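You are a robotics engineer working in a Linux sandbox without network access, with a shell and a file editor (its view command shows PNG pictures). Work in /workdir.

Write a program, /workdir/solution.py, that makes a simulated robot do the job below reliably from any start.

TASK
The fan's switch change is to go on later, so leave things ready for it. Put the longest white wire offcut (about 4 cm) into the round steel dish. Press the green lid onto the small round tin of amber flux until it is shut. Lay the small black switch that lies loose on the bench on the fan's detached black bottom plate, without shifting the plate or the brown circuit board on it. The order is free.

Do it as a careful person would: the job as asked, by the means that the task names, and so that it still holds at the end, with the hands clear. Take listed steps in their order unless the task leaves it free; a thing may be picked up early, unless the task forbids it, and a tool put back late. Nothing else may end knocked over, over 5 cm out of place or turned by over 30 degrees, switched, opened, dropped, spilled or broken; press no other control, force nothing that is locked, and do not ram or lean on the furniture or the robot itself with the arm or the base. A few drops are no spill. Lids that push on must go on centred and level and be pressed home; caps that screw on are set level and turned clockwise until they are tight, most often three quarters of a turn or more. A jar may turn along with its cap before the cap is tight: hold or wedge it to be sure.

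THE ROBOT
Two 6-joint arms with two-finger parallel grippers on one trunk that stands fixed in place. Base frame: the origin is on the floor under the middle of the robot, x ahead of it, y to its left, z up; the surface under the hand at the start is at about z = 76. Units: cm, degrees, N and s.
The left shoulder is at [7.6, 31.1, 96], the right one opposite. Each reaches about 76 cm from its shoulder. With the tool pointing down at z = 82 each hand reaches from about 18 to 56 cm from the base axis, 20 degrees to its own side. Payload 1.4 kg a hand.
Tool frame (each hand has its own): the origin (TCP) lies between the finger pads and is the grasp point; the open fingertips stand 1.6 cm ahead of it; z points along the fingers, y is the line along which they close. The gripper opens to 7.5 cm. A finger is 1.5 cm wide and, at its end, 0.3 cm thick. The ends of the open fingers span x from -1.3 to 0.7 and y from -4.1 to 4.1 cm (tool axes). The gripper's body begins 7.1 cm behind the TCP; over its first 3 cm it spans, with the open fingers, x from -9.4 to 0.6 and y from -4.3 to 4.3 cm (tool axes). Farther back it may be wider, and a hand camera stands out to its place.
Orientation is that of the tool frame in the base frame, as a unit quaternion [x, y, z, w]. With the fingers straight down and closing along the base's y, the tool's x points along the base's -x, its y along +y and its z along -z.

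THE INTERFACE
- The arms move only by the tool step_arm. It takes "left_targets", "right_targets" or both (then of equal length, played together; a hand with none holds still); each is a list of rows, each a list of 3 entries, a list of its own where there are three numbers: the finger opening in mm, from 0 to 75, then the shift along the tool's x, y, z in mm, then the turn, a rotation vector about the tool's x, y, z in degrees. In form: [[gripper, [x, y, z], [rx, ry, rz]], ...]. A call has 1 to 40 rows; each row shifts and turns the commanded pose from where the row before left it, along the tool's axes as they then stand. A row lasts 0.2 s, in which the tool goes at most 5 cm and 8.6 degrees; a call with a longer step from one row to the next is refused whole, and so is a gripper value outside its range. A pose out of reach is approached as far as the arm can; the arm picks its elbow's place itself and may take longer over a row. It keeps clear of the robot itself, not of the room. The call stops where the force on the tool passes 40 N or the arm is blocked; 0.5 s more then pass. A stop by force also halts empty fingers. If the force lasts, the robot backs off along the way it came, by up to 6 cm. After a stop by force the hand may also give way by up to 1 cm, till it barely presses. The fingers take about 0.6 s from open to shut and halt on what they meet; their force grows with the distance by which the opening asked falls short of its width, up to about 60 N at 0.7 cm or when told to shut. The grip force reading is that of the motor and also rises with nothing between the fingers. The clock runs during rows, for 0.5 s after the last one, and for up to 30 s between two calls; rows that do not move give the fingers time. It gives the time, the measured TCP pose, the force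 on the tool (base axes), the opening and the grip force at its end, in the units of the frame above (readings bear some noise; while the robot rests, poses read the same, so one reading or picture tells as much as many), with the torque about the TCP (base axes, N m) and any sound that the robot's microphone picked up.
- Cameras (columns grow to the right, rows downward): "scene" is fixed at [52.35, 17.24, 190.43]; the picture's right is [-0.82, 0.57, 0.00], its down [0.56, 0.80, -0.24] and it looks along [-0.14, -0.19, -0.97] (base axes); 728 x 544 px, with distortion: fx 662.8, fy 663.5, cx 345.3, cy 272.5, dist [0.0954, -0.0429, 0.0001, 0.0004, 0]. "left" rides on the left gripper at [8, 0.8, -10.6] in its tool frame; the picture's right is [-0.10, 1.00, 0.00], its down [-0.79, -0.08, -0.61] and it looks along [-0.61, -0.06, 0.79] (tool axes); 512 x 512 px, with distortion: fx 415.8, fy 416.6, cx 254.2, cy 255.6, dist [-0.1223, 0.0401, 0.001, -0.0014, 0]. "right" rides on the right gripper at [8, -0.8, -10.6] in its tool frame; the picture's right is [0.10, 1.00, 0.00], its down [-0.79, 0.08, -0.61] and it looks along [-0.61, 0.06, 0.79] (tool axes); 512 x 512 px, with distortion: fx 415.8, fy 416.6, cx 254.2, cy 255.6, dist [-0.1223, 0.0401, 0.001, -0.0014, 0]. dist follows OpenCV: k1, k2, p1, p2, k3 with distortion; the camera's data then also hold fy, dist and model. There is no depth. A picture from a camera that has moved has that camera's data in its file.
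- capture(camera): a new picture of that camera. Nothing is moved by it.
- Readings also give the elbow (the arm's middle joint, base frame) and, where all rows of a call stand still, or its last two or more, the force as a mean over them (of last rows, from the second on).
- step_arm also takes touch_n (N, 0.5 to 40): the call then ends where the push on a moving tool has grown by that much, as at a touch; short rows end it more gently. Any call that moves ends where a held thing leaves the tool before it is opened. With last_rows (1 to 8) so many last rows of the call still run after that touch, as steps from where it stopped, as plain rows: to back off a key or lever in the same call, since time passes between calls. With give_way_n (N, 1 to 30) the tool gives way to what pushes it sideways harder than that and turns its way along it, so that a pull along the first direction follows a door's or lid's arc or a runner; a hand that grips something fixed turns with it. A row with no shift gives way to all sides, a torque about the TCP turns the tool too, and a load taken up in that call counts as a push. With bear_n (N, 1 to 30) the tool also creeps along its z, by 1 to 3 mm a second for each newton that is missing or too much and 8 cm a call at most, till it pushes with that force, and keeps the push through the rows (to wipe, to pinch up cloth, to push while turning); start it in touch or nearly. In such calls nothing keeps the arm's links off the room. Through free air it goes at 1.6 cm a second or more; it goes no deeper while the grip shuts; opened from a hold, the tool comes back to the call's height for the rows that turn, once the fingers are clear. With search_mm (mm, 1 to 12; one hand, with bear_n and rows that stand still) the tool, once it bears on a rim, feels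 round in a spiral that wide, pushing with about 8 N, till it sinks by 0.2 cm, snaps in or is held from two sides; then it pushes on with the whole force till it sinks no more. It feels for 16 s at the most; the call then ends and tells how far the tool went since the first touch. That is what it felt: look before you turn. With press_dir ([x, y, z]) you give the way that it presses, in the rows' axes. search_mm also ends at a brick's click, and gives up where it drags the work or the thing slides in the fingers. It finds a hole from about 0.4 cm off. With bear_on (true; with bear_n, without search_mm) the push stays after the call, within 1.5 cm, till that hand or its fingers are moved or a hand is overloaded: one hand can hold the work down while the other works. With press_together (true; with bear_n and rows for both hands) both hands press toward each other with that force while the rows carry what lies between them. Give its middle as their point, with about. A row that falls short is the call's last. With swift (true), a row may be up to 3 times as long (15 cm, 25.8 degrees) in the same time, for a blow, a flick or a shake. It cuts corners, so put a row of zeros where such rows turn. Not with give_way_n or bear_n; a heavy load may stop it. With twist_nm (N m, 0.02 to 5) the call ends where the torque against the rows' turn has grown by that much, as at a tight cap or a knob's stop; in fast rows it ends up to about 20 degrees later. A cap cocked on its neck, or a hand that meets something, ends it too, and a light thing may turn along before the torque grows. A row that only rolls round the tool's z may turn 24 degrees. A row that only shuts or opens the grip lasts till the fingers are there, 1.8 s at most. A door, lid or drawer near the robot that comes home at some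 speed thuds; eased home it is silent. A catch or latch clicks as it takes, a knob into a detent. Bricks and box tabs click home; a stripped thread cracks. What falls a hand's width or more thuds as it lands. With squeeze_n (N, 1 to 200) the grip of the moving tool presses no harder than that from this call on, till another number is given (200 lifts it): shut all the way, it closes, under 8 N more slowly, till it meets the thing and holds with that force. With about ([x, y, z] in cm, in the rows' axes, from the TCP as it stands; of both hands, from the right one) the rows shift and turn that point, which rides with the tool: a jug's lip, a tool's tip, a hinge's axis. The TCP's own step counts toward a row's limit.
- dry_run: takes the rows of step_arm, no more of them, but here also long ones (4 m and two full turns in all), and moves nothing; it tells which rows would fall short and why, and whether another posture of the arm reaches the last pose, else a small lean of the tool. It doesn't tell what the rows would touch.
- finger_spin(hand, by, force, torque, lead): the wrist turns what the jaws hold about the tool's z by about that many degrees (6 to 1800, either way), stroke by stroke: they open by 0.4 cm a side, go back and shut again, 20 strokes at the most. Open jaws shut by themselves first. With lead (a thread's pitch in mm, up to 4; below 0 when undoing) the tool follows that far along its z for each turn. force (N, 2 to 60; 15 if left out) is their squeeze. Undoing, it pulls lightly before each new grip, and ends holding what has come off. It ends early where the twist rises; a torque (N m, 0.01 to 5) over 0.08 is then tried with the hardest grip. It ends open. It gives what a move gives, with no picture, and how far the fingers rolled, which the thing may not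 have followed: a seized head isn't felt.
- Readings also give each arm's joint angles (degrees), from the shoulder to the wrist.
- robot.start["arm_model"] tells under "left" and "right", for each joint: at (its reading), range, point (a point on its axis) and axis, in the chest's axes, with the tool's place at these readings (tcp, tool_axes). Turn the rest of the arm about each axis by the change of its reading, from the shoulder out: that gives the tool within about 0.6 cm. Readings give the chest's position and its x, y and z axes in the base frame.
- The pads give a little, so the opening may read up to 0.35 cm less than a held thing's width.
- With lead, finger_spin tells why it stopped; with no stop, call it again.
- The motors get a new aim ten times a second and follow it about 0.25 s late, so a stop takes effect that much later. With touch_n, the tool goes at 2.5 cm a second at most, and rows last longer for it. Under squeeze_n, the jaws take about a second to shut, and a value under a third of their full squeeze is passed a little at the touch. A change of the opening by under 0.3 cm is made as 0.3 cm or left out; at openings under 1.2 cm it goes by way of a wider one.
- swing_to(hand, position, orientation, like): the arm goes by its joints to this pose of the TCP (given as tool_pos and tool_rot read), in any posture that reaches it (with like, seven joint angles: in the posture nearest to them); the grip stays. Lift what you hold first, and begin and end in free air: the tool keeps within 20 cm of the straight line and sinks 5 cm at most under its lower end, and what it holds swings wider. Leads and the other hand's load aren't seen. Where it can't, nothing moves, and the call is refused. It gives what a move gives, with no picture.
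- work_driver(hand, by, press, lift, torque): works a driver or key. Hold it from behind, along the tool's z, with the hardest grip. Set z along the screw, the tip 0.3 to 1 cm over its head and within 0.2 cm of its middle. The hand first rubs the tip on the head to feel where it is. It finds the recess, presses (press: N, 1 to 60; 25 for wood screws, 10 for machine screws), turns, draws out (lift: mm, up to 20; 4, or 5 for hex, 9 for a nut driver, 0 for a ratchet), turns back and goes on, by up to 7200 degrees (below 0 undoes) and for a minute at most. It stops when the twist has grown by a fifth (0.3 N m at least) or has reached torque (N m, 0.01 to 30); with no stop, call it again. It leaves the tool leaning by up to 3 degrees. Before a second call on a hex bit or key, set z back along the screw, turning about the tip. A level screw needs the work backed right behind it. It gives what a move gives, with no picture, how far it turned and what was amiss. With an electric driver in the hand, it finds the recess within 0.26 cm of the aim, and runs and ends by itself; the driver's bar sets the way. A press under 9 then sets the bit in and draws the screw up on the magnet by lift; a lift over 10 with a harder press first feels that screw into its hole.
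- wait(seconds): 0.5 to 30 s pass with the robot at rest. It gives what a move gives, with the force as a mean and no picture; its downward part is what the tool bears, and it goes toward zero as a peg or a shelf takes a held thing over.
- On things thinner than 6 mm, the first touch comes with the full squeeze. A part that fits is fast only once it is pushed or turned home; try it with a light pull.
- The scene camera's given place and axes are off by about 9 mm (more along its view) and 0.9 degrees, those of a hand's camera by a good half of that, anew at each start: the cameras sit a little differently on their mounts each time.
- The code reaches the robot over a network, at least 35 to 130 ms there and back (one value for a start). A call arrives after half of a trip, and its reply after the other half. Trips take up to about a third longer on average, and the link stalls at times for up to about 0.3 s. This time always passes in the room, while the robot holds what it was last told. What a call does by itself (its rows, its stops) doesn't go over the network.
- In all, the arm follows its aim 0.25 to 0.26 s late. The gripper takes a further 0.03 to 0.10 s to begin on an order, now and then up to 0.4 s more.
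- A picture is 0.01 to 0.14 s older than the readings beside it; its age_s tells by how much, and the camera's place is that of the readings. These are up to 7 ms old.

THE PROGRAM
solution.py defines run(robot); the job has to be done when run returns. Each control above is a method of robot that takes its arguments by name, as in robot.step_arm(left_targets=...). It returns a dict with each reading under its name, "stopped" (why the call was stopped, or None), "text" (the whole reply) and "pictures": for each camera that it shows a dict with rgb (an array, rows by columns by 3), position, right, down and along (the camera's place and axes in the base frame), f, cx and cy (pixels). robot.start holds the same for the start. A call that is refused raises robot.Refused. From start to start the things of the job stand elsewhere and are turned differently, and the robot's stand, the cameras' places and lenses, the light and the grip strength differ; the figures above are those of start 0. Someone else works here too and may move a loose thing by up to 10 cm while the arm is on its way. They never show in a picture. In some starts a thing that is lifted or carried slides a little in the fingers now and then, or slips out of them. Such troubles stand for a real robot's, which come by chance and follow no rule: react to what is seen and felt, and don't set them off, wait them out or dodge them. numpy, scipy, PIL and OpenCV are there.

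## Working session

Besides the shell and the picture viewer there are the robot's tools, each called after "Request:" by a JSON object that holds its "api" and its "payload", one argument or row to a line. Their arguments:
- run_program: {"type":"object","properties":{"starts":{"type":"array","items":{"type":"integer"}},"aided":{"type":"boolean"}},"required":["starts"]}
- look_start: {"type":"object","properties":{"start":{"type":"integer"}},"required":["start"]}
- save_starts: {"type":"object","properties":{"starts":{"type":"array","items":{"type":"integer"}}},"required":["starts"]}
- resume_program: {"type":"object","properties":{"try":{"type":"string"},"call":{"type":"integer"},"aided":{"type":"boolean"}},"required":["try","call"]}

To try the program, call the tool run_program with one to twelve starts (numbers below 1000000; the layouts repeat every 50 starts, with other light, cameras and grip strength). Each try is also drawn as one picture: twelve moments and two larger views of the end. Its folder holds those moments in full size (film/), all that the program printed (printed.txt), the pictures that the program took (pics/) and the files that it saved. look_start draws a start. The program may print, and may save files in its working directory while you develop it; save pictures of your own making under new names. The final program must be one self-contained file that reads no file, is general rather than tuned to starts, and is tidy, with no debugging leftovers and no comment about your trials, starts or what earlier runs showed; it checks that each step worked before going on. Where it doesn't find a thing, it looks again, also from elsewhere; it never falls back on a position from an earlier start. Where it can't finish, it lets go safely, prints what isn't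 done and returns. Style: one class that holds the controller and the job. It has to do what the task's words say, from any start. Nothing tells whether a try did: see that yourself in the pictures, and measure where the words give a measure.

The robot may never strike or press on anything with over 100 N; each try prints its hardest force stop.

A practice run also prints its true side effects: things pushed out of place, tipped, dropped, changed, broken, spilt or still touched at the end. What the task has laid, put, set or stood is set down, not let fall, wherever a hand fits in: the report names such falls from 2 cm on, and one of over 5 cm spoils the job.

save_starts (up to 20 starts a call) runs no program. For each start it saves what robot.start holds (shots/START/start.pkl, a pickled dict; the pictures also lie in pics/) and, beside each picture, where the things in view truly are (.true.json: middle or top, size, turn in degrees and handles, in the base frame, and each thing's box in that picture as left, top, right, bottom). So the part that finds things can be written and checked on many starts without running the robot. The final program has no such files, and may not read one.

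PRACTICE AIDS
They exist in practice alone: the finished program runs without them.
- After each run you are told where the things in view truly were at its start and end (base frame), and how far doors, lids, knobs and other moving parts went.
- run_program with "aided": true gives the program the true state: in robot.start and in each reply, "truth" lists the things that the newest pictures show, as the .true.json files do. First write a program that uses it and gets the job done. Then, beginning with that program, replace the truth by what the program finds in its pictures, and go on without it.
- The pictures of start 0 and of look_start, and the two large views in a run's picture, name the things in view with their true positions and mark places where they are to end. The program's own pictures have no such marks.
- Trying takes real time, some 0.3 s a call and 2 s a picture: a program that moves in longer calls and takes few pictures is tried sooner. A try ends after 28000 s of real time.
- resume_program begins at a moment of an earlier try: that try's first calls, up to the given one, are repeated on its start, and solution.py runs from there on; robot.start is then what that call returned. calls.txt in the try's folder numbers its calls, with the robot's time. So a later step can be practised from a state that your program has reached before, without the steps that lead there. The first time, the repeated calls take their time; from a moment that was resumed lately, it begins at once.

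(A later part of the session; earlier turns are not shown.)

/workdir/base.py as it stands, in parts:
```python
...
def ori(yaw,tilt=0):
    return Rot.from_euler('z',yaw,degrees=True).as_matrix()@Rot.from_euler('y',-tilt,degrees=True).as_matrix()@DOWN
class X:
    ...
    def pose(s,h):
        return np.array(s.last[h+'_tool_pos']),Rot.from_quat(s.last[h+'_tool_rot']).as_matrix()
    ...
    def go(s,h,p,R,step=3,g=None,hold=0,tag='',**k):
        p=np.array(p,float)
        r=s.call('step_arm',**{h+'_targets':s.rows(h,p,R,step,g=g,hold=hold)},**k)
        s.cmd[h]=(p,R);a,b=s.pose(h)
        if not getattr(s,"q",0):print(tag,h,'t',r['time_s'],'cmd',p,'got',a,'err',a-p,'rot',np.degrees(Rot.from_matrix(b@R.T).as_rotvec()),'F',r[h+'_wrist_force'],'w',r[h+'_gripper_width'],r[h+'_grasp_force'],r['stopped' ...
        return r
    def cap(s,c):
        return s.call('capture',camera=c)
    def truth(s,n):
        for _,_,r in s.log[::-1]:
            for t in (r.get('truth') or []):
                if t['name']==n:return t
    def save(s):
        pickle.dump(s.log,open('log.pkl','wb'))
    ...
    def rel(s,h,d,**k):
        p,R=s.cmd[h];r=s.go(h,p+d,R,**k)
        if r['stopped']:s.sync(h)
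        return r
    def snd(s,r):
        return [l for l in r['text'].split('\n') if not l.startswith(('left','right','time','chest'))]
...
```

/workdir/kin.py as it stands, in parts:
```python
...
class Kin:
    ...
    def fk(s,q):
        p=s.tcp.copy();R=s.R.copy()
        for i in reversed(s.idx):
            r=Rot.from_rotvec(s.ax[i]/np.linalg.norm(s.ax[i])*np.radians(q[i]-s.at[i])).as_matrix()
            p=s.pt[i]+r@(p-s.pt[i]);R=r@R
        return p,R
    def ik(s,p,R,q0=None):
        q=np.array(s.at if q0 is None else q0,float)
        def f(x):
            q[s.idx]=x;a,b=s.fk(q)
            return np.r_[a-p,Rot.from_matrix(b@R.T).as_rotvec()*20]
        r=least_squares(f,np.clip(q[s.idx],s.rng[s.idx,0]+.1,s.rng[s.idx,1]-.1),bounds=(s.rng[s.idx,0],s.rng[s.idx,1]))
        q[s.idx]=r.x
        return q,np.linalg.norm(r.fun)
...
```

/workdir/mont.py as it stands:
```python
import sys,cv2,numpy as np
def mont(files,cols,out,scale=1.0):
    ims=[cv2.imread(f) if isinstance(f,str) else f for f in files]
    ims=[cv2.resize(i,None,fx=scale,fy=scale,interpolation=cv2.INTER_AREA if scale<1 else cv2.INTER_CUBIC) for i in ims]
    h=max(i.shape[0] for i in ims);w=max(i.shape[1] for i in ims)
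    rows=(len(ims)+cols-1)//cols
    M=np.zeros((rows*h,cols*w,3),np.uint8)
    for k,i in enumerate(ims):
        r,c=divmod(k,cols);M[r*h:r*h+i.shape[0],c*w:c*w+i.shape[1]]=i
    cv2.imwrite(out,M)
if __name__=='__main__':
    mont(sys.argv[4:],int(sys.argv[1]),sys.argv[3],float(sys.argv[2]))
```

```bash
cd /workdir; cat runs/005*/printed.txt | cut -c1-260
```

```text
 right t 2.0 cmd [24.2  2.9 86.9] got [24.    2.76 87.19] err [-0.2  -0.14  0.29] rot [-0.15  0.06 -0.59] F [-3.5, -7.0, -0.7] w 7.5 0.1 None []
 right t 3.0 cmd [24.2  2.9 81.9] got [24.33  3.17 82.48] err [0.13 0.27 0.58] rot [ 0.75 -0.31 -0.59] F [0.4, 0.1, 3.0] w 7.5 0.1 None []
 right t 4.0 cmd [24.2  2.9 86.9] got [23.95  2.68 86.19] err [-0.25 -0.22 -0.71] rot [-0.84  0.52 -0.44] F [-0.3, 0.1, -3.5] w 7.5 0.0 None []
 right t 6.3 cmd [ 33.8 -19.1  86.4] got [ 33.81 -19.    86.12] err [ 0.01  0.1  -0.28] rot [-0.55  0.48 -0.42] F [1.8, 1.0, -0.2] w 7.5 0.0 None []
 right t 7.6 cmd [ 33.8 -19.1  79.4] got [ 34.06 -18.92  79.79] err [0.26 0.18 0.39] rot [ 0.01 -0.7  -0.55] F [1.1, 1.3, 2.3] w 7.5 0.1 None []
      settle [ 0.08 -0.01 -0.01] [-0.07 -0.25  0.28] lag [-0.34 -0.17 -0.38]
      settle [-0.13 -0.07 -0.2 ] [-0.08  0.45  0.28] lag [-0.21 -0.1  -0.18]
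      settle [-0.14 -0.04 -0.19] [-0.17  0.32  0.28] lag [-0.07 -0.06  0.01]
      settle [-0.13 -0.07 -0.19] [-0.06  0.34  0.28] lag [0.06 0.01 0.2 ]
      settle [-0.15 -0.08 -0.08] [-0.19  0.43  0.15] lag [0.21 0.09 0.28]
      settle [-0.07 -0.02 -0.03] [-0.04  0.23 -0.55] lag [0.28 0.11 0.31]
      settle [-0.1   0.04  0.01] [ 0.09  0.13 -0.3 ] lag [0.38 0.07 0.3 ]
      settle [-0.02 -0.01  0.  ] [ 0.11  0.02 -0.08] lag [0.4  0.08 0.3 ]
 right t 14.6 cmd [ 34.18 -19.03  79.45] got [ 33.95 -19.05  79.37] err [-0.23 -0.02 -0.08] rot [-0.36  0.63 -0.21] F [2.8, 1.8, -0.7] w 7.5 0.1 None []
 right t 15.4 cmd [ 34.18 -19.03  79.2 ] got [ 34.21 -18.96  79.29] err [0.03 0.07 0.09] rot [-0.01 -0.   -0.21] F [-1.1, 0.7, 0.3] w 7.5 0.0 None []
 right t 16.1 cmd [ 34.18 -19.03  78.95] got [ 34.4  -18.89  79.2 ] err [0.22 0.14 0.25] rot [ 0.09 -0.57 -0.21] F [-2.3, 0.4, 1.6] w 7.5 0.0 None []
 right t 16.9 cmd [ 34.18 -19.03  78.7 ] got [ 34.41 -18.87  79.08] err [0.23 0.16 0.38] rot [ 0.09 -0.57 -0.21] F [-0.4, 0.2, 2.0] w 7.5 0.1 None []
 right t 17.6 cmd [ 34.18 -19.03  78.45] got [ 34.42 -18.82  78.81] err [0.24 0.21 0.36] rot [ 0.09 -0.57 -0.1 ] F [3.0, 0.9, 2.0] w 7.5 0.1 None []
 right t 18.4 cmd [ 34.18 -19.03  78.2 ] got [ 34.43 -18.87  78.62] err [0.25 0.16 0.42] rot [ 0.09 -0.57 -0.21] F [-0.8, -0.1, 1.2] w 7.5 0.1 None []
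 right t 19.1 cmd [ 34.18 -19.03  77.95] got [ 34.5  -18.85  78.33] err [0.32 0.18 0.38] rot [ 0.09 -0.57 -0.21] F [-1.2, -0.6, 1.3] w 7.5 0.1 None []
 right t 19.9 cmd [ 34.18 -19.03  77.7 ] got [ 34.49 -18.83  78.06] err [0.31 0.2  0.36] rot [ 0.07 -0.45 -0.21] F [-0.3, -0.2, 1.0] w 7.5 0.0 None []
 right t 20.6 cmd [ 34.18 -19.03  77.45] got [ 34.51 -18.83  77.78] err [0.33 0.2  0.33] rot [ 0.07 -0.45 -0.1 ] F [-0.2, 0.2, 2.0] w 7.5 0.0 None []
 right t 21.5 cmd [ 34.18 -19.03  77.2 ] got [ 34.52 -18.77  77.63] err [0.34 0.26 0.43] rot [ 0.09 -0.57 -0.1 ] F [1.6, 0.1, 3.4] w 7.5 0.1 None []
 right t 22.2 cmd [ 34.18 -19.03  76.95] got [ 34.54 -18.81  77.61] err [0.36 0.22 0.66] rot [ 0.09 -0.57 -0.1 ] F [-1.0, 0.0, 4.5] w 7.5 0.1 None []
 right t 23.0 cmd [ 34.18 -19.03  76.7 ] got [ 34.54 -18.8   77.59] err [0.36 0.23 0.89] rot [ 0.09 -0.57 -0.1 ] F [-1.0, 0.4, 6.0] w 7.49 0.1 None []
      settle [ 0.    0.   -0.09] [ 0.29 -0.3  -0.08] lag [-0.36 -0.23 -0.8 ]
      settle [-0.01  0.03 -0.07] [ 0.29 -0.3  -0.08] lag [-0.35 -0.26 -0.73]
      settle [ 0.01  0.01 -0.08] [-0.08  0.45  0.04] lag [-0.36 -0.27 -0.65]
      settle [ 0.05  0.01 -0.07] [-0.06  0.34  0.04] lag [-0.41 -0.28 -0.58]
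      settle [ 0.05 -0.02 -0.07] [-0.06  0.34  0.04] lag [-0.46 -0.26 -0.51]
      settle [ 0.02  0.05 -0.06] [ 0.02 -0.11  0.15] lag [-0.48 -0.31 -0.45]
      settle [ 0.03  0.03 -0.05] [0.   0.   0.15] lag [-0.51 -0.34 -0.4 ]
      settle [ 0.03 -0.02 -0.05] [ 0.06 -0.34  0.04] lag [-0.54 -0.32 -0.35]
 right t 30.3 cmd [ 34.03 -19.14  77.27] got [ 34.51 -18.7   77.59] err [0.48 0.44 0.32] rot [ 1.08 -0.28 -0.03] F [4.4, 1.3, 1.7] w 6.42 1.2 None []
 right t 37.2 cmd [ 34.03 -19.14  77.27] got [ 34.51 -18.86  77.59] err [0.48 0.28 0.32] rot [ 0.57 -0.72 -0.14] F [0.2, 0.7, 1.9] w 0.0 17.7 None []
   lid [39.3, -25.9, 76.4] 0 [76.0, 76.8] tin [24.2, 2.9, 76.9] 0
 right t 39.0 cmd [ 34.03 -19.14  83.27] got [ 33.72 -19.19  82.79] err [-0.31 -0.05 -0.48] rot [-0.04  0.8  -0.14] F [-1.1, -0.1, -1.9] w 0.0 17.7 None []
   lid [39.3, -25.9, 76.4] 0 [76.0, 76.8] tin [24.2, 2.9, 76.9] 0
 right t 42.4 cmd [24.2  2.9 83.9] got [24.39  2.77 84.02] err [ 0.19 -0.13  0.12] rot [ 0.6  -0.25  0.18] F [-0.9, -3.9, 0.4] w 0.0 17.7 None []
   lid [39.3, -25.9, 76.4] 0 [76.0, 76.8] tin [24.2, 2.9, 76.9] 0
```

```bash
cd /workdir; ls runs/005*/pics/*_right.png | tr '\n' ' '; python3 mont.py 4 0.7 v/a.png $(ls runs/005*/pics/*_right.png | tail -8)
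```

```text
runs/005_start0/pics/000_right.png runs/005_start0/pics/002_right.png runs/005_start0/pics/004_right.png runs/005_start0/pics/008_right.png runs/005_start0/pics/019_right.png runs/005_start0/pics/034_right.png runs/005_start0/pics/047_right.png runs/005_start0/pics/049_right.png runs/005_start0/pics/052_right.png 
```

View /workdir/v/a.png

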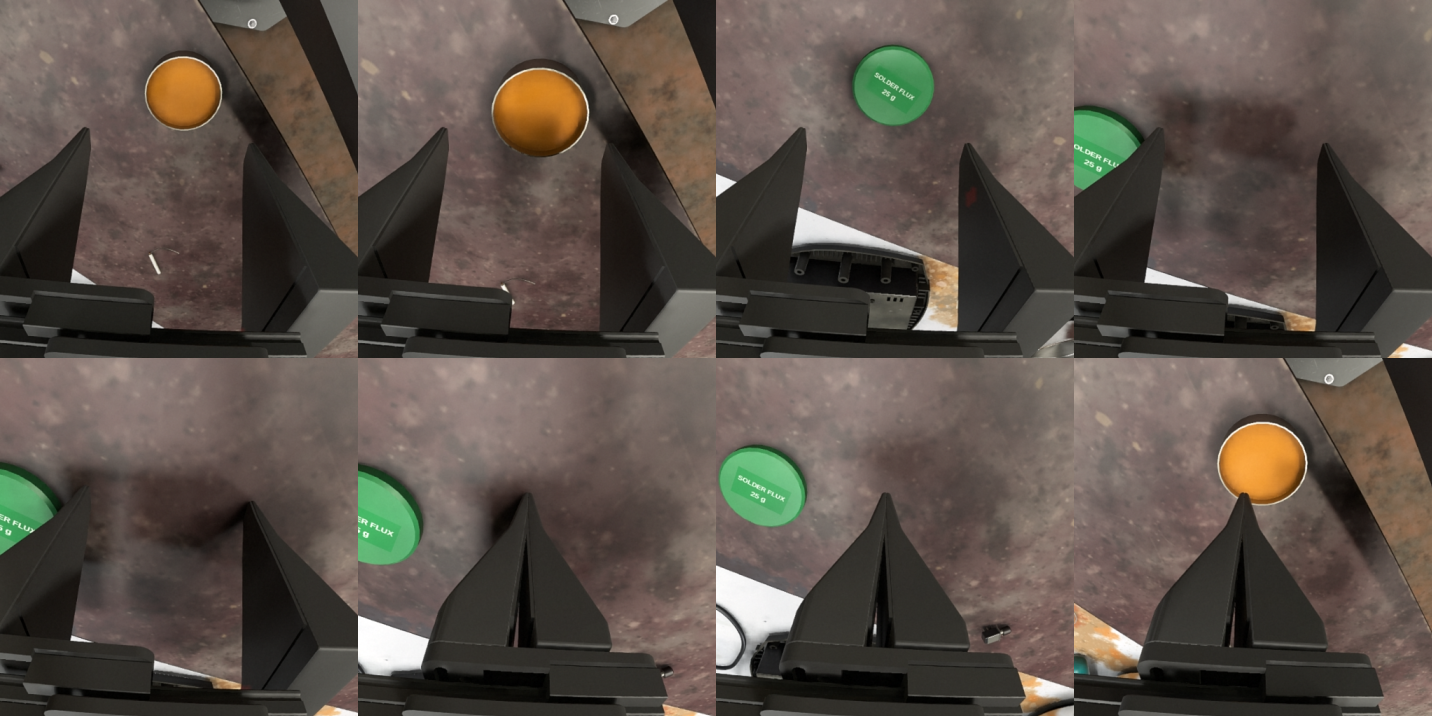

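```bash
cd /workdir; cat > an1.py <<'E'
import pickle,numpy as np,sys
from kin import *
np.set_printoptions(precision=2,suppress=True,linewidth=200)
log=pickle.load(open(sys.argv[1]+'/log.pkl','rb'));h=sys.argv[2]
d=log[0][2];K=Kin(d['arm_model'][h],np.array(d['chest position']))
p=np.array(d[h+'_tool_pos']);R=Rot.from_quat(d[h+'_tool_rot']).as_matrix()
qp=None
for n,k,r in log[1:]:
    if n!='step_arm' or h+'_targets' not in k:continue
    for g,t,w in k[h+'_targets']:
        p=p+R@np.array(t)/10;R=R@Rot.from_rotvec(w,degrees=True).as_matrix()
    q=np.array(r[h+'_joint angles']);a=np.array(r[h+'_tool_pos']);b=Rot.from_quat(r[h+'_tool_rot']).as_matrix()
    f,F=K.fk(q)
    qm,_=K.ik(a,b,q);qc,_=K.ik(p,R,q)
    print('fkerr',f-a,np.degrees(Rot.from_matrix(F@b.T).as_rotvec()),'dq',(qm-qp)[K.idx] if qp is not None else '','lag',(qc-qm)[K.idx])
    qp=qm
E
python3 an1.py runs/005_start0 right
```

```text
fkerr [ 0.   -0.03 -0.04] [ 0.02  0.13 -0.11] dq  lag [-0.09  0.54 -0.22 -0.48 -0.02 -0.68]
fkerr [-0.01 -0.06 -0.05] [-0.1   0.05 -0.01] dq [-0.16  3.69  5.01 -9.66 -0.13 -0.16] lag [ 0.07  0.68  0.4  -0.28  0.11 -0.52]
fkerr [ 0.02 -0.03 -0.  ] [-0.07  0.13 -0.06] dq [ 0.15 -2.46 -4.5   8.75  0.08  0.  ] lag [-0.09 -0.69 -0.73  0.43  0.03 -0.52]
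fkerr [-0.    0.05 -0.05] [0.14 0.01 0.02] dq [-38.   -15.14  23.41  -8.6    0.36 -13.02] lag [-0.26 -0.93  0.48 -0.21 -0.33 -0.68]
fkerr [ 0.   -0.02  0.01] [-0.07  0.04  0.05] dq [ -0.08   6.51   6.74 -14.55  -0.08   0.04] lag [-0.17  0.54  0.39 -0.28 -0.25 -0.72]
fkerr [-0.01  0.02 -0.01] [0.05 0.03 0.12] dq [-0.13  0.51  0.42 -0.49 -0.09 -0.95] lag [-0.22  0.59  0.34 -0.07 -0.4  -0.49]
fkerr [0.01 0.01 0.  ] [ 0.03 -0.03  0.02] dq [-0.09  0.43 -0.    0.23 -0.24 -0.09] lag [-0.18  0.19  0.31 -0.1  -0.31 -0.17]
fkerr [ 0.01  0.01 -0.01] [0.03 0.06 0.02] dq [ 0.12 -0.09  0.09 -0.1   0.13  0.12] lag [-0.27 -0.13  0.19 -0.02 -0.36  0.03]
fkerr [ 0.01  0.02 -0.01] [ 0.01  0.08 -0.08] dq [-0.11 -0.02  0.03 -0.03 -0.11 -0.11] lag [-0.24 -0.42  0.04  0.08 -0.3   0.34]
fkerr [ 0.05  0.02 -0.01] [ 0.08 -0.14 -0.04] dq [ 0.02 -0.08 -0.16  0.37  0.09  0.16] lag [-0.24 -0.63  0.05 -0.18 -0.32  0.49]
fkerr [-0.03  0.03 -0.02] [0.06 0.01 0.15] dq [-0.08 -0.11 -0.02 -0.12 -0.07  0.62] lag [-0.15 -0.73  0.07 -0.34 -0.28  0.02]
fkerr [ 0.01  0.03 -0.01] [-0.04  0.01  0.01] dq [ 0.1  -0.18  0.14 -0.1  -0.09 -0.15] lag [-0.18 -0.65 -0.04 -0.39 -0.15 -0.3 ]
fkerr [-0.    0.03 -0.  ] [-0.02  0.03 -0.02] dq [-0.09  0.02 -0.03 -0.1   0.02 -0.31] lag [-0.11 -0.59 -0.13 -0.34 -0.04 -0.32]
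fkerr [ 0.04 -0.01 -0.01] [ 0.1  -0.1  -0.12] dq [ 0.02  0.07 -0.11 -0.3   0.07  0.02] lag [-0.13 -0.32  0.14 -0.54 -0.11 -0.34]
fkerr [-0.01 -0.02 -0.02] [-0.06  0.07 -0.02] dq [-0.06 -0.01  0.1  -0.81 -0.09 -0.06] lag [-0.07  0.03  0.21 -0.24 -0.02 -0.28]
fkerr [ 0.01 -0.01 -0.01] [ 0.05  0.07 -0.02] dq [ 0.05  0.01  0.13 -0.71  0.11  0.05] lag [-0.12  0.37  0.24 -0.05 -0.13 -0.33]
fkerr [ 0.01  0.03 -0.  ] [0.05 0.07 0.08] dq [ 0.03  0.2   0.03 -0.23  0.    0.03] lag [-0.15  0.53  0.36 -0.33 -0.13 -0.35]
fkerr [-0.01 -0.03 -0.02] [ 0.05  0.07 -0.03] dq [ 0.09  0.43  0.09 -0.52  0.   -0.03] lag [-0.23  0.46  0.42 -0.31 -0.13 -0.33]
fkerr [ 0.03 -0.01 -0.  ] [ 0.05  0.07 -0.02] dq [-0.1   0.25  0.14 -0.39 -0.    0.02] lag [-0.13  0.57  0.42 -0.42 -0.13 -0.34]
fkerr [ 0.04  0.05 -0.  ] [ 0.09 -0.02  0.08] dq [-0.01  0.54 -0.04 -0.5  -0.   -0.01] lag [-0.12  0.39  0.59 -0.42 -0.13 -0.33]
fkerr [-0.01  0.01 -0.03] [0.04 0.05 0.08] dq [ 0.03  0.48  0.03 -0.39 -0.02  0.03] lag [-0.15  0.29  0.69 -0.53 -0.11 -0.36]
fkerr [-0.08 -0.01 -0.02] [ 0.04  0.06 -0.03] dq [ 0.    0.44  0.1  -0.53 -0.   -0.11] lag [-0.15  0.22  0.72 -0.5  -0.11 -0.25]
fkerr [ 0.05 -0.02 -0.  ] [ 0.13 -0.11 -0.03] dq [ 0.1   0.18  0.12 -0.41  0.03  0.1 ] lag [-0.25  0.41  0.72 -0.58 -0.13 -0.34]
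fkerr [ 0.02 -0.04 -0.03] [ 0.09 -0.02 -0.13] dq [-0.07  0.04 -0.   -0.03 -0.   -0.07] lag [-0.17  0.76  0.84 -1.04 -0.13 -0.27]
fkerr [-0.    0.   -0.01] [ 0.09 -0.02 -0.03] dq [ 0.02  0.04 -0.   -0.04  0.    0.02] lag [-0.19  1.1   0.95 -1.49 -0.13 -0.28]
fkerr [0.03 0.01 0.  ] [-0.01 -0.12  0.08] dq [-0.08  1.01 -1.46  1.71 -0.13  0.04] lag [-0.1   1.26  0.47 -0.78  0.03 -0.27]
fkerr [ 0.04 -0.02 -0.02] [-0.01 -0.12  0.08] dq [ 0.05 -0.03 -0.01  0.04  0.    0.05] lag [-0.07  1.45 -0.   -0.13  0.19 -0.32]
fkerr [-0.02 -0.01 -0.05] [ 0.03 -0.03 -0.03] dq [ 0.    0.7  -1.    1.13  0.07 -0.11] lag [-0.04  0.95  0.53 -0.6   0.28 -0.25]
fkerr [ 0.04 -0.    0.02] [-0.01 -0.14 -0.03] dq [-0.01 -0.04  0.02 -0.09  0.02 -0.01] lag [ 0.    0.49  1.04 -0.99  0.35 -0.17]
fkerr [0.03 0.06 0.02] [ 0.08 -0.11 -0.03] dq [-0.05 -0.02  0.03 -0.01  0.   -0.05] lag [ 0.09  0.05  1.51 -1.37  0.41 -0.04]
fkerr [-0.01  0.04 -0.02] [-0.02  0.12  0.06] dq [ 0.18 -0.38  0.53 -0.6   0.09  0.07] lag [-0.   -0.    1.45 -1.14  0.39  0.01]
fkerr [0.02 0.02 0.02] [ 0.04 -0.08 -0.04] dq [-0.05  0.08 -0.14  0.18 -0.02 -0.05] lag [-0.05 -0.14  1.54 -1.09  0.39  0.11]
fkerr [0.02 0.01 0.02] [ 0.05  0.07 -0.03] dq [-0.06 -0.3   0.45 -0.48  0.07  0.05] lag [-0.04  0.02  1.18 -0.56  0.32  0.16]
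fkerr [ 0.03 -0.01 -0.02] [ 0.01 -0.05 -0.1 ] dq [-0.09  0.03  0.05 -0.08 -0.58  0.14] lag [ 0.05 -0.    1.13 -0.48  0.91  0.02]
fkerr [-0.02  0.01 -0.03] [ 0.02 -0.02  0.01] dq [ 0.04 -0.28  0.43 -0.38  0.63  0.15] lag [ 0.    0.27  0.7  -0.1   0.28 -0.13]
fkerr [ 0.06  0.   -0.01] [ 0.02  0.04 -0.09] dq [-0.03 -6.93 -3.14 11.72  0.02 -0.02] lag [ 0.03 -0.64 -0.48  0.35  0.25 -0.11]
fkerr [-0.01  0.05  0.03] [ 0.05 -0.02  0.03] dq [ 37.9   12.33 -23.19   9.14  -0.23  12.42] lag [ 0.33  0.73 -0.82  0.74  0.1   0.51]
```

```bash
cd /workdir; cat >> base.py <<'E'
    def down(s,h,step=.25,n=16,f=None):
        low=0
        for i in range(n):
            z=s.pose(h)[0][2];r=s.rel(h,[0,0,-step]);a=s.pose(h)[0]
            if a[2]-s.cmd[h][0][2]>0.6 and z-a[2]<0.25*step:return True
    def pick_lid(s,h,yaw,sq=15):
        for i in range(3):
            s.cap('scene') if i==0 and False else None
            lid=np.array(s.truth('flux tin lid')['centre'])
            s.go(h,lid+[0,0,8],ori(yaw),g=75);s.go(h,lid+[-.25,-.15,3],ori(yaw));s.cap(h)
            if np.linalg.norm(lid-s.truth('flux tin lid')['centre'])<.2:break
        s.down(h);s.cap(h)
        s.rel(h,[0,0,.4],g=64,hold=1)
        s.rel(h,[0,0,0],g=0,hold=6,squeeze_n=sq)
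E
cat > e2.py <<'E'
def run(robot):
    x=X(robot)
    def show(h):
        x.cap(h);l=x.truth('flux tin lid');t=x.truth('flux tin');print('   lid',l['centre'],l['tilt'],l['foot_top_z'],'tin',t['centre'],t['tilt'])
        return np.array(t['centre'])-l['centre']
    try:
        h='right'
        x.pick_lid(h,20);show(h)
        tin=np.array(x.truth('flux tin')['centre'])
        x.rel(h,[0,0,6],step=1);show(h)
        x.go(h,tin+[0,0,7],ori(45),step=2);d=show(h)
        if abs(d[0])>3:return
        for dz in [4.5,3.3,2.6,2.1,1.8,1.6]:
            x.rel(h,d+[0,0,dz],step=.3);d=show(h)
        for i in range(6):
            r=x.rel(h,[0,0,-.25]);show(h);print(x.snd(r))
        for f in [5,10,15,20,28]:
            r=x.rel(h,[0,0,0],hold=8,bear_n=f);show(h);print(f,x.snd(r))
        x.rel(h,[0,0,0],g=75,hold=4,squeeze_n=200);show(h)
        x.rel(h,[0,0,4],step=1);show(h)
    finally:
        x.save()
E
cat base.py e2.py > solution.py
```

```text
(no output)
```

Request:
{"api": "run_program", "payload": {
  "starts": [0],
  "aided": true
}}

```text
start 0: the program ran to its end; ended at 45 s after 59 calls; force stops 0; side effects: none; picture: runs/006_start0/film.png
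truly, at the start (base frame, cm): white wire offcut middle [39.1, 17.7, 76.2], turned -112.0 degrees; screw dish middle [55.0, 22.0, 78.1], turned -90.0 degrees; flux tin lid middle [33.8, -19.1, 76.4], turned 85.0 degrees; flux tin middle [24.2, 2.9, 76.9], turned 129.0 degrees; new power switch middle [43.8, -2.9, 76.7], turned 127.0 degrees; fan bottom plate middle [60.4, -11.4, 78.7], turned -68.0 degrees; new power switch button middle [42.8, -1.6, 76.4], slid to -0.0 (shut 0.0, open 0.3); torch charging plug middle [28.8, -35.1, 79.7], turned -90.0 degrees; torch slider middle [23.1, -35.5, 79.2], slid to 0.0 (shut 0.0, open 0.7); red meter lead middle [50.3, 40.4, 76.3]; yellow torch middle [24.9, -35.5, 77.5], turned -90.0 degrees; black meter lead middle [52.5, 58.3, 76.3]; voltmeter dial middle [58.6, 50.0, 79.3], turned to 0.0 degrees (shut 0.0, open 90.0); worn power switch button middle [58.1, -22.8, 80.7], slid to -0.0 (shut 0.0, open 0.3); soldering iron switch middle [24.9, -43.5, 80.0], turned to -12.0 degrees (shut -12.0, open 12.0); worn power switch middle [58.9, -21.4, 80.5], turned -118.0 degrees
truly, at the end (base frame, cm): white wire offcut middle [39.1, 17.7, 76.2], turned -112.0 degrees; screw dish middle [55.0, 22.0, 78.1], turned -90.0 degrees; flux tin lid middle [24.2, 3.0, 77.6], turned 108.0 degrees; flux tin middle [24.2, 3.0, 76.9], turned 130.0 degrees; new power switch middle [43.8, -2.9, 76.7], turned 127.0 degrees; fan bottom plate middle [60.4, -11.4, 78.7], turned -68.0 degrees; new power switch button middle [42.8, -1.6, 76.4], slid to -0.0 (shut 0.0, open 0.3); red meter lead middle [50.3, 40.4, 76.3]; black meter lead middle [52.5, 58.3, 76.3]; teal cross screwdriver middle [64.3, 16.2, 77.4], turned 38.0 degrees; torch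 charging plug middle [28.8, -35.1, 79.7], turned -90.0 degrees; black battery wire middle [61.1, -8.8, 79.6]; yellow torch middle [24.9, -35.5, 77.5], turned -90.0 degrees; torch slider middle [23.1, -35.5, 79.2], slid to 0.0 (shut 0.0, open 0.7); voltmeter dial middle [58.6, 50.0, 79.3], turned to 0.0 degrees (shut 0.0, open 90.0); red meter probe middle [59.8, 42.5, 76.6], turned 180.0 degrees
truly, parts that move: new power switch button slides from 0 (shut) to 3 (open) mm: -0 at the start, -0 to -0 on the way, -0 at the end; torch slider slides from 0 (shut) to 7 (open) mm: 0 at the start, 0 to 0 on the way, 0 at the end; voltmeter dial turns from 0 (shut) to 90 (open) degrees: 0 at the start, 0 to 0 on the way, 0 at the end; worn power switch button slides from 0 (shut) to 3 (open) mm: -0 at the start, -0 to -0 on the way, -0 at the end; soldering iron switch turns from -12 (shut) to 12 (open) degrees: -12 at the start, -12 to -12 on the way, -12 at the end; power strip switch turns from -12 (shut) to 12 (open) degrees: 12 at the start, 12 to 12 on the way, 12 at the end
.3  0.21 0.51] rot [ 0.75 -0.31 -0.08] F [-1.0, -0.7, 1.4] w 5.71 11.7 None []
   lid [24.2, 2.9, 78.0] 3 [77.4, 78.6] tin [24.2, 2.9, 76.9] 0
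[]
 right t 28.9 cmd [23.4   3.4  79.15] got [23.71  3.61 79.79] err [0.31 0.21 0.64] rot [ 0.85 -0.27 -0.08] F [0.5, 0.8, 1.9] w 5.71 11.9 None []
   lid [24.2, 2.9, 77.9] 3 [77.3, 78.5] tin [24.2, 2.9, 76.9] 0
[]
 right t 29.7 cmd [23.4  3.4 78.9] got [23.74  3.62 79.75] err [0.34 0.22 0.85] rot [ 0.85 -0.27 -0.08] F [-0.9, -1.5, 4.2] w 5.71 11.9 None []
   lid [24.2, 2.9, 77.8] 3 [77.3, 78.4] tin [24.2, 2.9, 76.9] 0
[]
 right t 30.5 cmd [23.4   3.4  78.65] got [23.71  3.66 79.64] err [0.31 0.26 0.99] rot [ 0.85 -0.27 -0.08] F [-0.1, -0.6, 4.0] w 5.71 11.5 None []
   lid [24.2, 2.9, 77.8] 1 [77.3, 78.2] tin [24.2, 2.9, 76.9] 0
[]
 right t 31.3 cmd [23.4  3.4 78.4] got [23.72  3.65 79.63] err [0.32 0.25 1.23] rot [ 0.85 -0.27 -0.08] F [0.7, 0.7, 5.2] w 5.71 12.0 None []
   lid [24.2, 2.9, 77.8] 1 [77.3, 78.2] tin [24.2, 2.9, 76.9] 0
[]
 right t 33.7 cmd [23.4  3.4 78.4] got [23.69  3.69 79.54] err [0.29 0.29 1.14] rot [ 0.85 -0.27 -0.08] F [0.0, -0.4, 7.1] w 5.71 12.2 None []
   lid [24.2, 3.0, 77.7] 0 [77.3, 78.1] tin [24.2, 2.9, 76.9] 0
5 []
 right t 36.1 cmd [23.4  3.4 78.4] got [23.7   3.66 79.38] err [0.3  0.26 0.98] rot [ 0.85 -0.27 -0.08] F [-0.4, -1.8, 10.8] w 5.71 11.8 None []
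   lid [24.2, 3.0, 77.7] 0 [77.3, 78.1] tin [24.2, 2.9, 76.9] 0
10 []
 right t 38.5 cmd [23.4  3.4 78.4] got [23.7   3.69 78.98] err [0.3  0.29 0.58] rot [ 0.7  -0.2  -0.08] F [0.2, -1.7, 15.1] w 5.71 11.7 None []
   lid [24.2, 3.0, 77.7] 0 [77.3, 78.1] tin [24.2, 2.9, 76.9] 0
15 []
 right t 41.0 cmd [23.4  3.4 78.4] got [23.72  3.82 77.73] err [ 0.32  0.42 -0.67] rot [ 0.77 -0.05 -0.08] F [-0.3, -2.0, 18.5] w 5.73 12.8 None []
   lid [24.1, 3.0, 77.6] 0 [77.2, 78.0] tin [24.1, 3.0, 76.9] 0
20 ['heard: snap']
 right t 41.8 cmd [23.4  3.4 78.4] got [23.72  3.82 77.72] err [ 0.32  0.42 -0.68] rot [ 0.72  0.05 -0.08] F [-0.6, -2.7, 17.8] w 5.73 13.3 None []
   lid [24.1, 3.0, 77.6] 0 [77.2, 78.0] tin [24.1, 3.0, 76.9] 0
28 []
 right t 43.7 cmd [23.4  3.4 78.4] got [24.24  3.31 77.76] err [ 0.84 -0.09 -0.64] rot [ 0.19 -0.17 -0.33] F [2.4, -3.3, 19.8] w 7.46 0.1 None []
   lid [24.2, 3.0, 77.6] 0 [77.2, 78.0] tin [24.2, 3.0, 76.9] 0
 right t 45.1 cmd [23.4  3.4 82.4] got [24.3   3.29 78.03] err [ 0.9  -0.11 -4.37] rot [ 0.18 -0.42 -0.23] F [5.8, 4.9, 2.0] w 7.49 0.0 None []
   lid [24.2, 3.0, 77.6] 0 [77.2, 78.0] tin [24.2, 3.0, 76.9] 0
```

```bash
cd /workdir; cat runs/006*/printed.txt | cut -c1-260 | tail -62; python3 mont.py 5 0.7 v/a.png $(ls runs/006*/pics/*_right.png | awk 'NR>3&&NR<13||NR==18||NR>22')
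```

```text
 right t 6.7 cmd [ 33.55 -19.25  78.15] got [ 33.79 -19.09  78.5 ] err [0.24 0.16 0.35] rot [ 0.17 -0.32 -0.19] F [-0.5, 0.9, 1.4] w 7.5 0.0 None []
 right t 7.5 cmd [ 33.55 -19.25  77.9 ] got [ 33.77 -19.11  78.25] err [0.22 0.14 0.35] rot [ 0.06 -0.34 -0.19] F [-3.1, 0.1, 0.8] w 7.5 0.0 None []
 right t 8.2 cmd [ 33.55 -19.25  77.65] got [ 33.76 -19.06  78.12] err [0.21 0.19 0.47] rot [ 0.19 -0.43 -0.19] F [-0.4, -0.5, 1.9] w 7.5 0.1 None []
 right t 9.0 cmd [ 33.55 -19.25  77.4 ] got [ 33.8  -19.04  77.82] err [0.25 0.21 0.42] rot [ 0.19 -0.43 -0.19] F [-1.4, 0.4, 2.2] w 7.5 0.0 None []
 right t 9.7 cmd [ 33.55 -19.25  77.15] got [ 33.8  -19.05  77.62] err [0.25 0.2  0.47] rot [ 0.17 -0.32 -0.19] F [0.4, -0.2, 1.7] w 7.5 0.1 None []
 right t 10.5 cmd [ 33.55 -19.25  76.9 ] got [ 33.8  -19.01  77.61] err [0.25 0.24 0.71] rot [ 0.19 -0.43 -0.08] F [0.9, -0.1, 3.1] w 7.5 0.0 None []
 right t 11.5 cmd [ 33.55 -19.25  77.3 ] got [ 33.82 -18.95  77.6 ] err [0.27 0.3  0.3 ] rot [ 0.42 -0.39 -0.19] F [3.0, 1.5, 1.9] w 6.4 0.5 None []
 right t 14.1 cmd [ 33.55 -19.25  77.3 ] got [ 33.79 -18.95  77.6 ] err [0.24 0.3  0.3 ] rot [ 0.53 -0.37 -0.3 ] F [1.6, 1.8, 1.2] w 5.73 13.3 None []
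   lid [33.8, -19.2, 76.4] 0 [76.0, 76.8] tin [24.2, 2.9, 76.9] 0
 right t 15.9 cmd [ 33.55 -19.25  83.3 ] got [ 33.16 -19.22  82.79] err [-0.39  0.03 -0.51] rot [ 0.09  0.83 -0.3 ] F [0.5, 0.8, -2.3] w 5.73 13.0 None []
   lid [33.2, -19.5, 81.5] 1 [81.1, 82.0] tin [24.2, 2.9, 76.9] 0
 right t 19.1 cmd [24.2  2.9 83.9] got [24.38  2.74 84.02] err [ 0.18 -0.16  0.12] rot [ 0.6  -0.25 -0.23] F [-3.9, -7.0, 0.1] w 5.71 11.8 None []
   lid [24.8, 2.1, 82.1] 3 [81.5, 82.7] tin [24.2, 2.9, 76.9] 0
 right t 20.7 cmd [23.6  3.7 83.2] got [23.75  3.42 83.52] err [ 0.15 -0.28  0.32] rot [ 0.26 -0.02  0.03] F [-1.7, -3.9, 0.8] w 5.71 11.5 None []
   lid [24.2, 2.8, 81.6] 3 [81.0, 82.1] tin [24.2, 2.9, 76.9] 0
 right t 22.3 cmd [23.6  3.8 81.8] got [23.92  3.9  82.45] err [0.32 0.1  0.65] rot [ 0.85 -0.27  0.03] F [0.2, 0.3, 2.3] w 5.71 12.3 None []
   lid [24.4, 3.2, 80.5] 4 [79.9, 81.1] tin [24.2, 2.9, 76.9] 0
 right t 23.7 cmd [23.4  3.5 80.8] got [23.66  3.58 81.27] err [0.26 0.08 0.47] rot [ 0.7  -0.2   0.03] F [0.9, 1.1, 1.5] w 5.71 11.9 None []
   lid [24.2, 2.9, 79.3] 3 [78.7, 79.9] tin [24.2, 2.9, 76.9] 0
 right t 24.6 cmd [23.4  3.5 80.5] got [23.71  3.64 81.05] err [0.31 0.14 0.55] rot [ 0.81 -0.16  0.03] F [-0.6, -0.2, 1.4] w 5.71 11.6 None []
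   lid [24.2, 3.0, 79.1] 3 [78.5, 79.7] tin [24.2, 2.9, 76.9] 0
 right t 25.6 cmd [23.4  3.4 80.1] got [23.74  3.62 80.66] err [0.34 0.22 0.56] rot [ 0.85 -0.27 -0.08] F [0.1, 0.6, 1.7] w 5.71 11.4 None []
   lid [24.2, 2.9, 78.7] 3 [78.1, 79.3] tin [24.2, 2.9, 76.9] 0
 right t 26.4 cmd [23.4  3.4 79.9] got [23.67  3.56 80.4 ] err [0.27 0.16 0.5 ] rot [ 0.7  -0.2  -0.08] F [0.9, 1.3, 1.3] w 5.71 11.9 None []
   lid [24.1, 2.9, 78.4] 3 [77.8, 79.0] tin [24.2, 2.9, 76.9] 0
 right t 27.2 cmd [23.4   3.4  79.65] got [23.63  3.56 80.15] err [0.23 0.16 0.5 ] rot [ 0.6  -0.25 -0.08] F [-0.4, -0.2, 1.4] w 5.71 12.1 None []
   lid [24.1, 2.8, 78.2] 3 [77.6, 78.8] tin [24.2, 2.9, 76.9] 0
[]
 right t 28.1 cmd [23.4  3.4 79.4] got [23.7   3.61 79.91] err [0.3  0.21 0.51] rot [ 0.75 -0.31 -0.08] F [-1.0, -0.7, 1.4] w 5.71 11.7 None []
   lid [24.2, 2.9, 78.0] 3 [77.4, 78.6] tin [24.2, 2.9, 76.9] 0
[]
 right t 28.9 cmd [23.4   3.4  79.15] got [23.71  3.61 79.79] err [0.31 0.21 0.64] rot [ 0.85 -0.27 -0.08] F [0.5, 0.8, 1.9] w 5.71 11.9 None []
   lid [24.2, 2.9, 77.9] 3 [77.3, 78.5] tin [24.2, 2.9, 76.9] 0
[]
 right t 29.7 cmd [23.4  3.4 78.9] got [23.74  3.62 79.75] err [0.34 0.22 0.85] rot [ 0.85 -0.27 -0.08] F [-0.9, -1.5, 4.2] w 5.71 11.9 None []
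   lid [24.2, 2.9, 77.8] 3 [77.3, 78.4] tin [24.2, 2.9, 76.9] 0
[]
 right t 30.5 cmd [23.4   3.4  78.65] got [23.71  3.66 79.64] err [0.31 0.26 0.99] rot [ 0.85 -0.27 -0.08] F [-0.1, -0.6, 4.0] w 5.71 11.5 None []
   lid [24.2, 2.9, 77.8] 1 [77.3, 78.2] tin [24.2, 2.9, 76.9] 0
[]
 right t 31.3 cmd [23.4  3.4 78.4] got [23.72  3.65 79.63] err [0.32 0.25 1.23] rot [ 0.85 -0.27 -0.08] F [0.7, 0.7, 5.2] w 5.71 12.0 None []
   lid [24.2, 2.9, 77.8] 1 [77.3, 78.2] tin [24.2, 2.9, 76.9] 0
[]
 right t 33.7 cmd [23.4  3.4 78.4] got [23.69  3.69 79.54] err [0.29 0.29 1.14] rot [ 0.85 -0.27 -0.08] F [0.0, -0.4, 7.1] w 5.71 12.2 None []
   lid [24.2, 3.0, 77.7] 0 [77.3, 78.1] tin [24.2, 2.9, 76.9] 0
5 []
 right t 36.1 cmd [23.4  3.4 78.4] got [23.7   3.66 79.38] err [0.3  0.26 0.98] rot [ 0.85 -0.27 -0.08] F [-0.4, -1.8, 10.8] w 5.71 11.8 None []
   lid [24.2, 3.0, 77.7] 0 [77.3, 78.1] tin [24.2, 2.9, 76.9] 0
10 []
 right t 38.5 cmd [23.4  3.4 78.4] got [23.7   3.69 78.98] err [0.3  0.29 0.58] rot [ 0.7  -0.2  -0.08] F [0.2, -1.7, 15.1] w 5.71 11.7 None []
   lid [24.2, 3.0, 77.7] 0 [77.3, 78.1] tin [24.2, 2.9, 76.9] 0
15 []
 right t 41.0 cmd [23.4  3.4 78.4] got [23.72  3.82 77.73] err [ 0.32  0.42 -0.67] rot [ 0.77 -0.05 -0.08] F [-0.3, -2.0, 18.5] w 5.73 12.8 None []
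   lid [24.1, 3.0, 77.6] 0 [77.2, 78.0] tin [24.1, 3.0, 76.9] 0
20 ['heard: snap']
 right t 41.8 cmd [23.4  3.4 78.4] got [23.72  3.82 77.72] err [ 0.32  0.42 -0.68] rot [ 0.72  0.05 -0.08] F [-0.6, -2.7, 17.8] w 5.73 13.3 None []
   lid [24.1, 3.0, 77.6] 0 [77.2, 78.0] tin [24.1, 3.0, 76.9] 0
28 []
 right t 43.7 cmd [23.4  3.4 78.4] got [24.24  3.31 77.76] err [ 0.84 -0.09 -0.64] rot [ 0.19 -0.17 -0.33] F [2.4, -3.3, 19.8] w 7.46 0.1 None []
   lid [24.2, 3.0, 77.6] 0 [77.2, 78.0] tin [24.2, 3.0, 76.9] 0
 right t 45.1 cmd [23.4  3.4 82.4] got [24.3   3.29 78.03] err [ 0.9  -0.11 -4.37] rot [ 0.18 -0.42 -0.23] F [5.8, 4.9, 2.0] w 7.49 0.0 None []
   lid [24.2, 3.0, 77.6] 0 [77.2, 78.0] tin [24.2, 3.0, 76.9] 0
```

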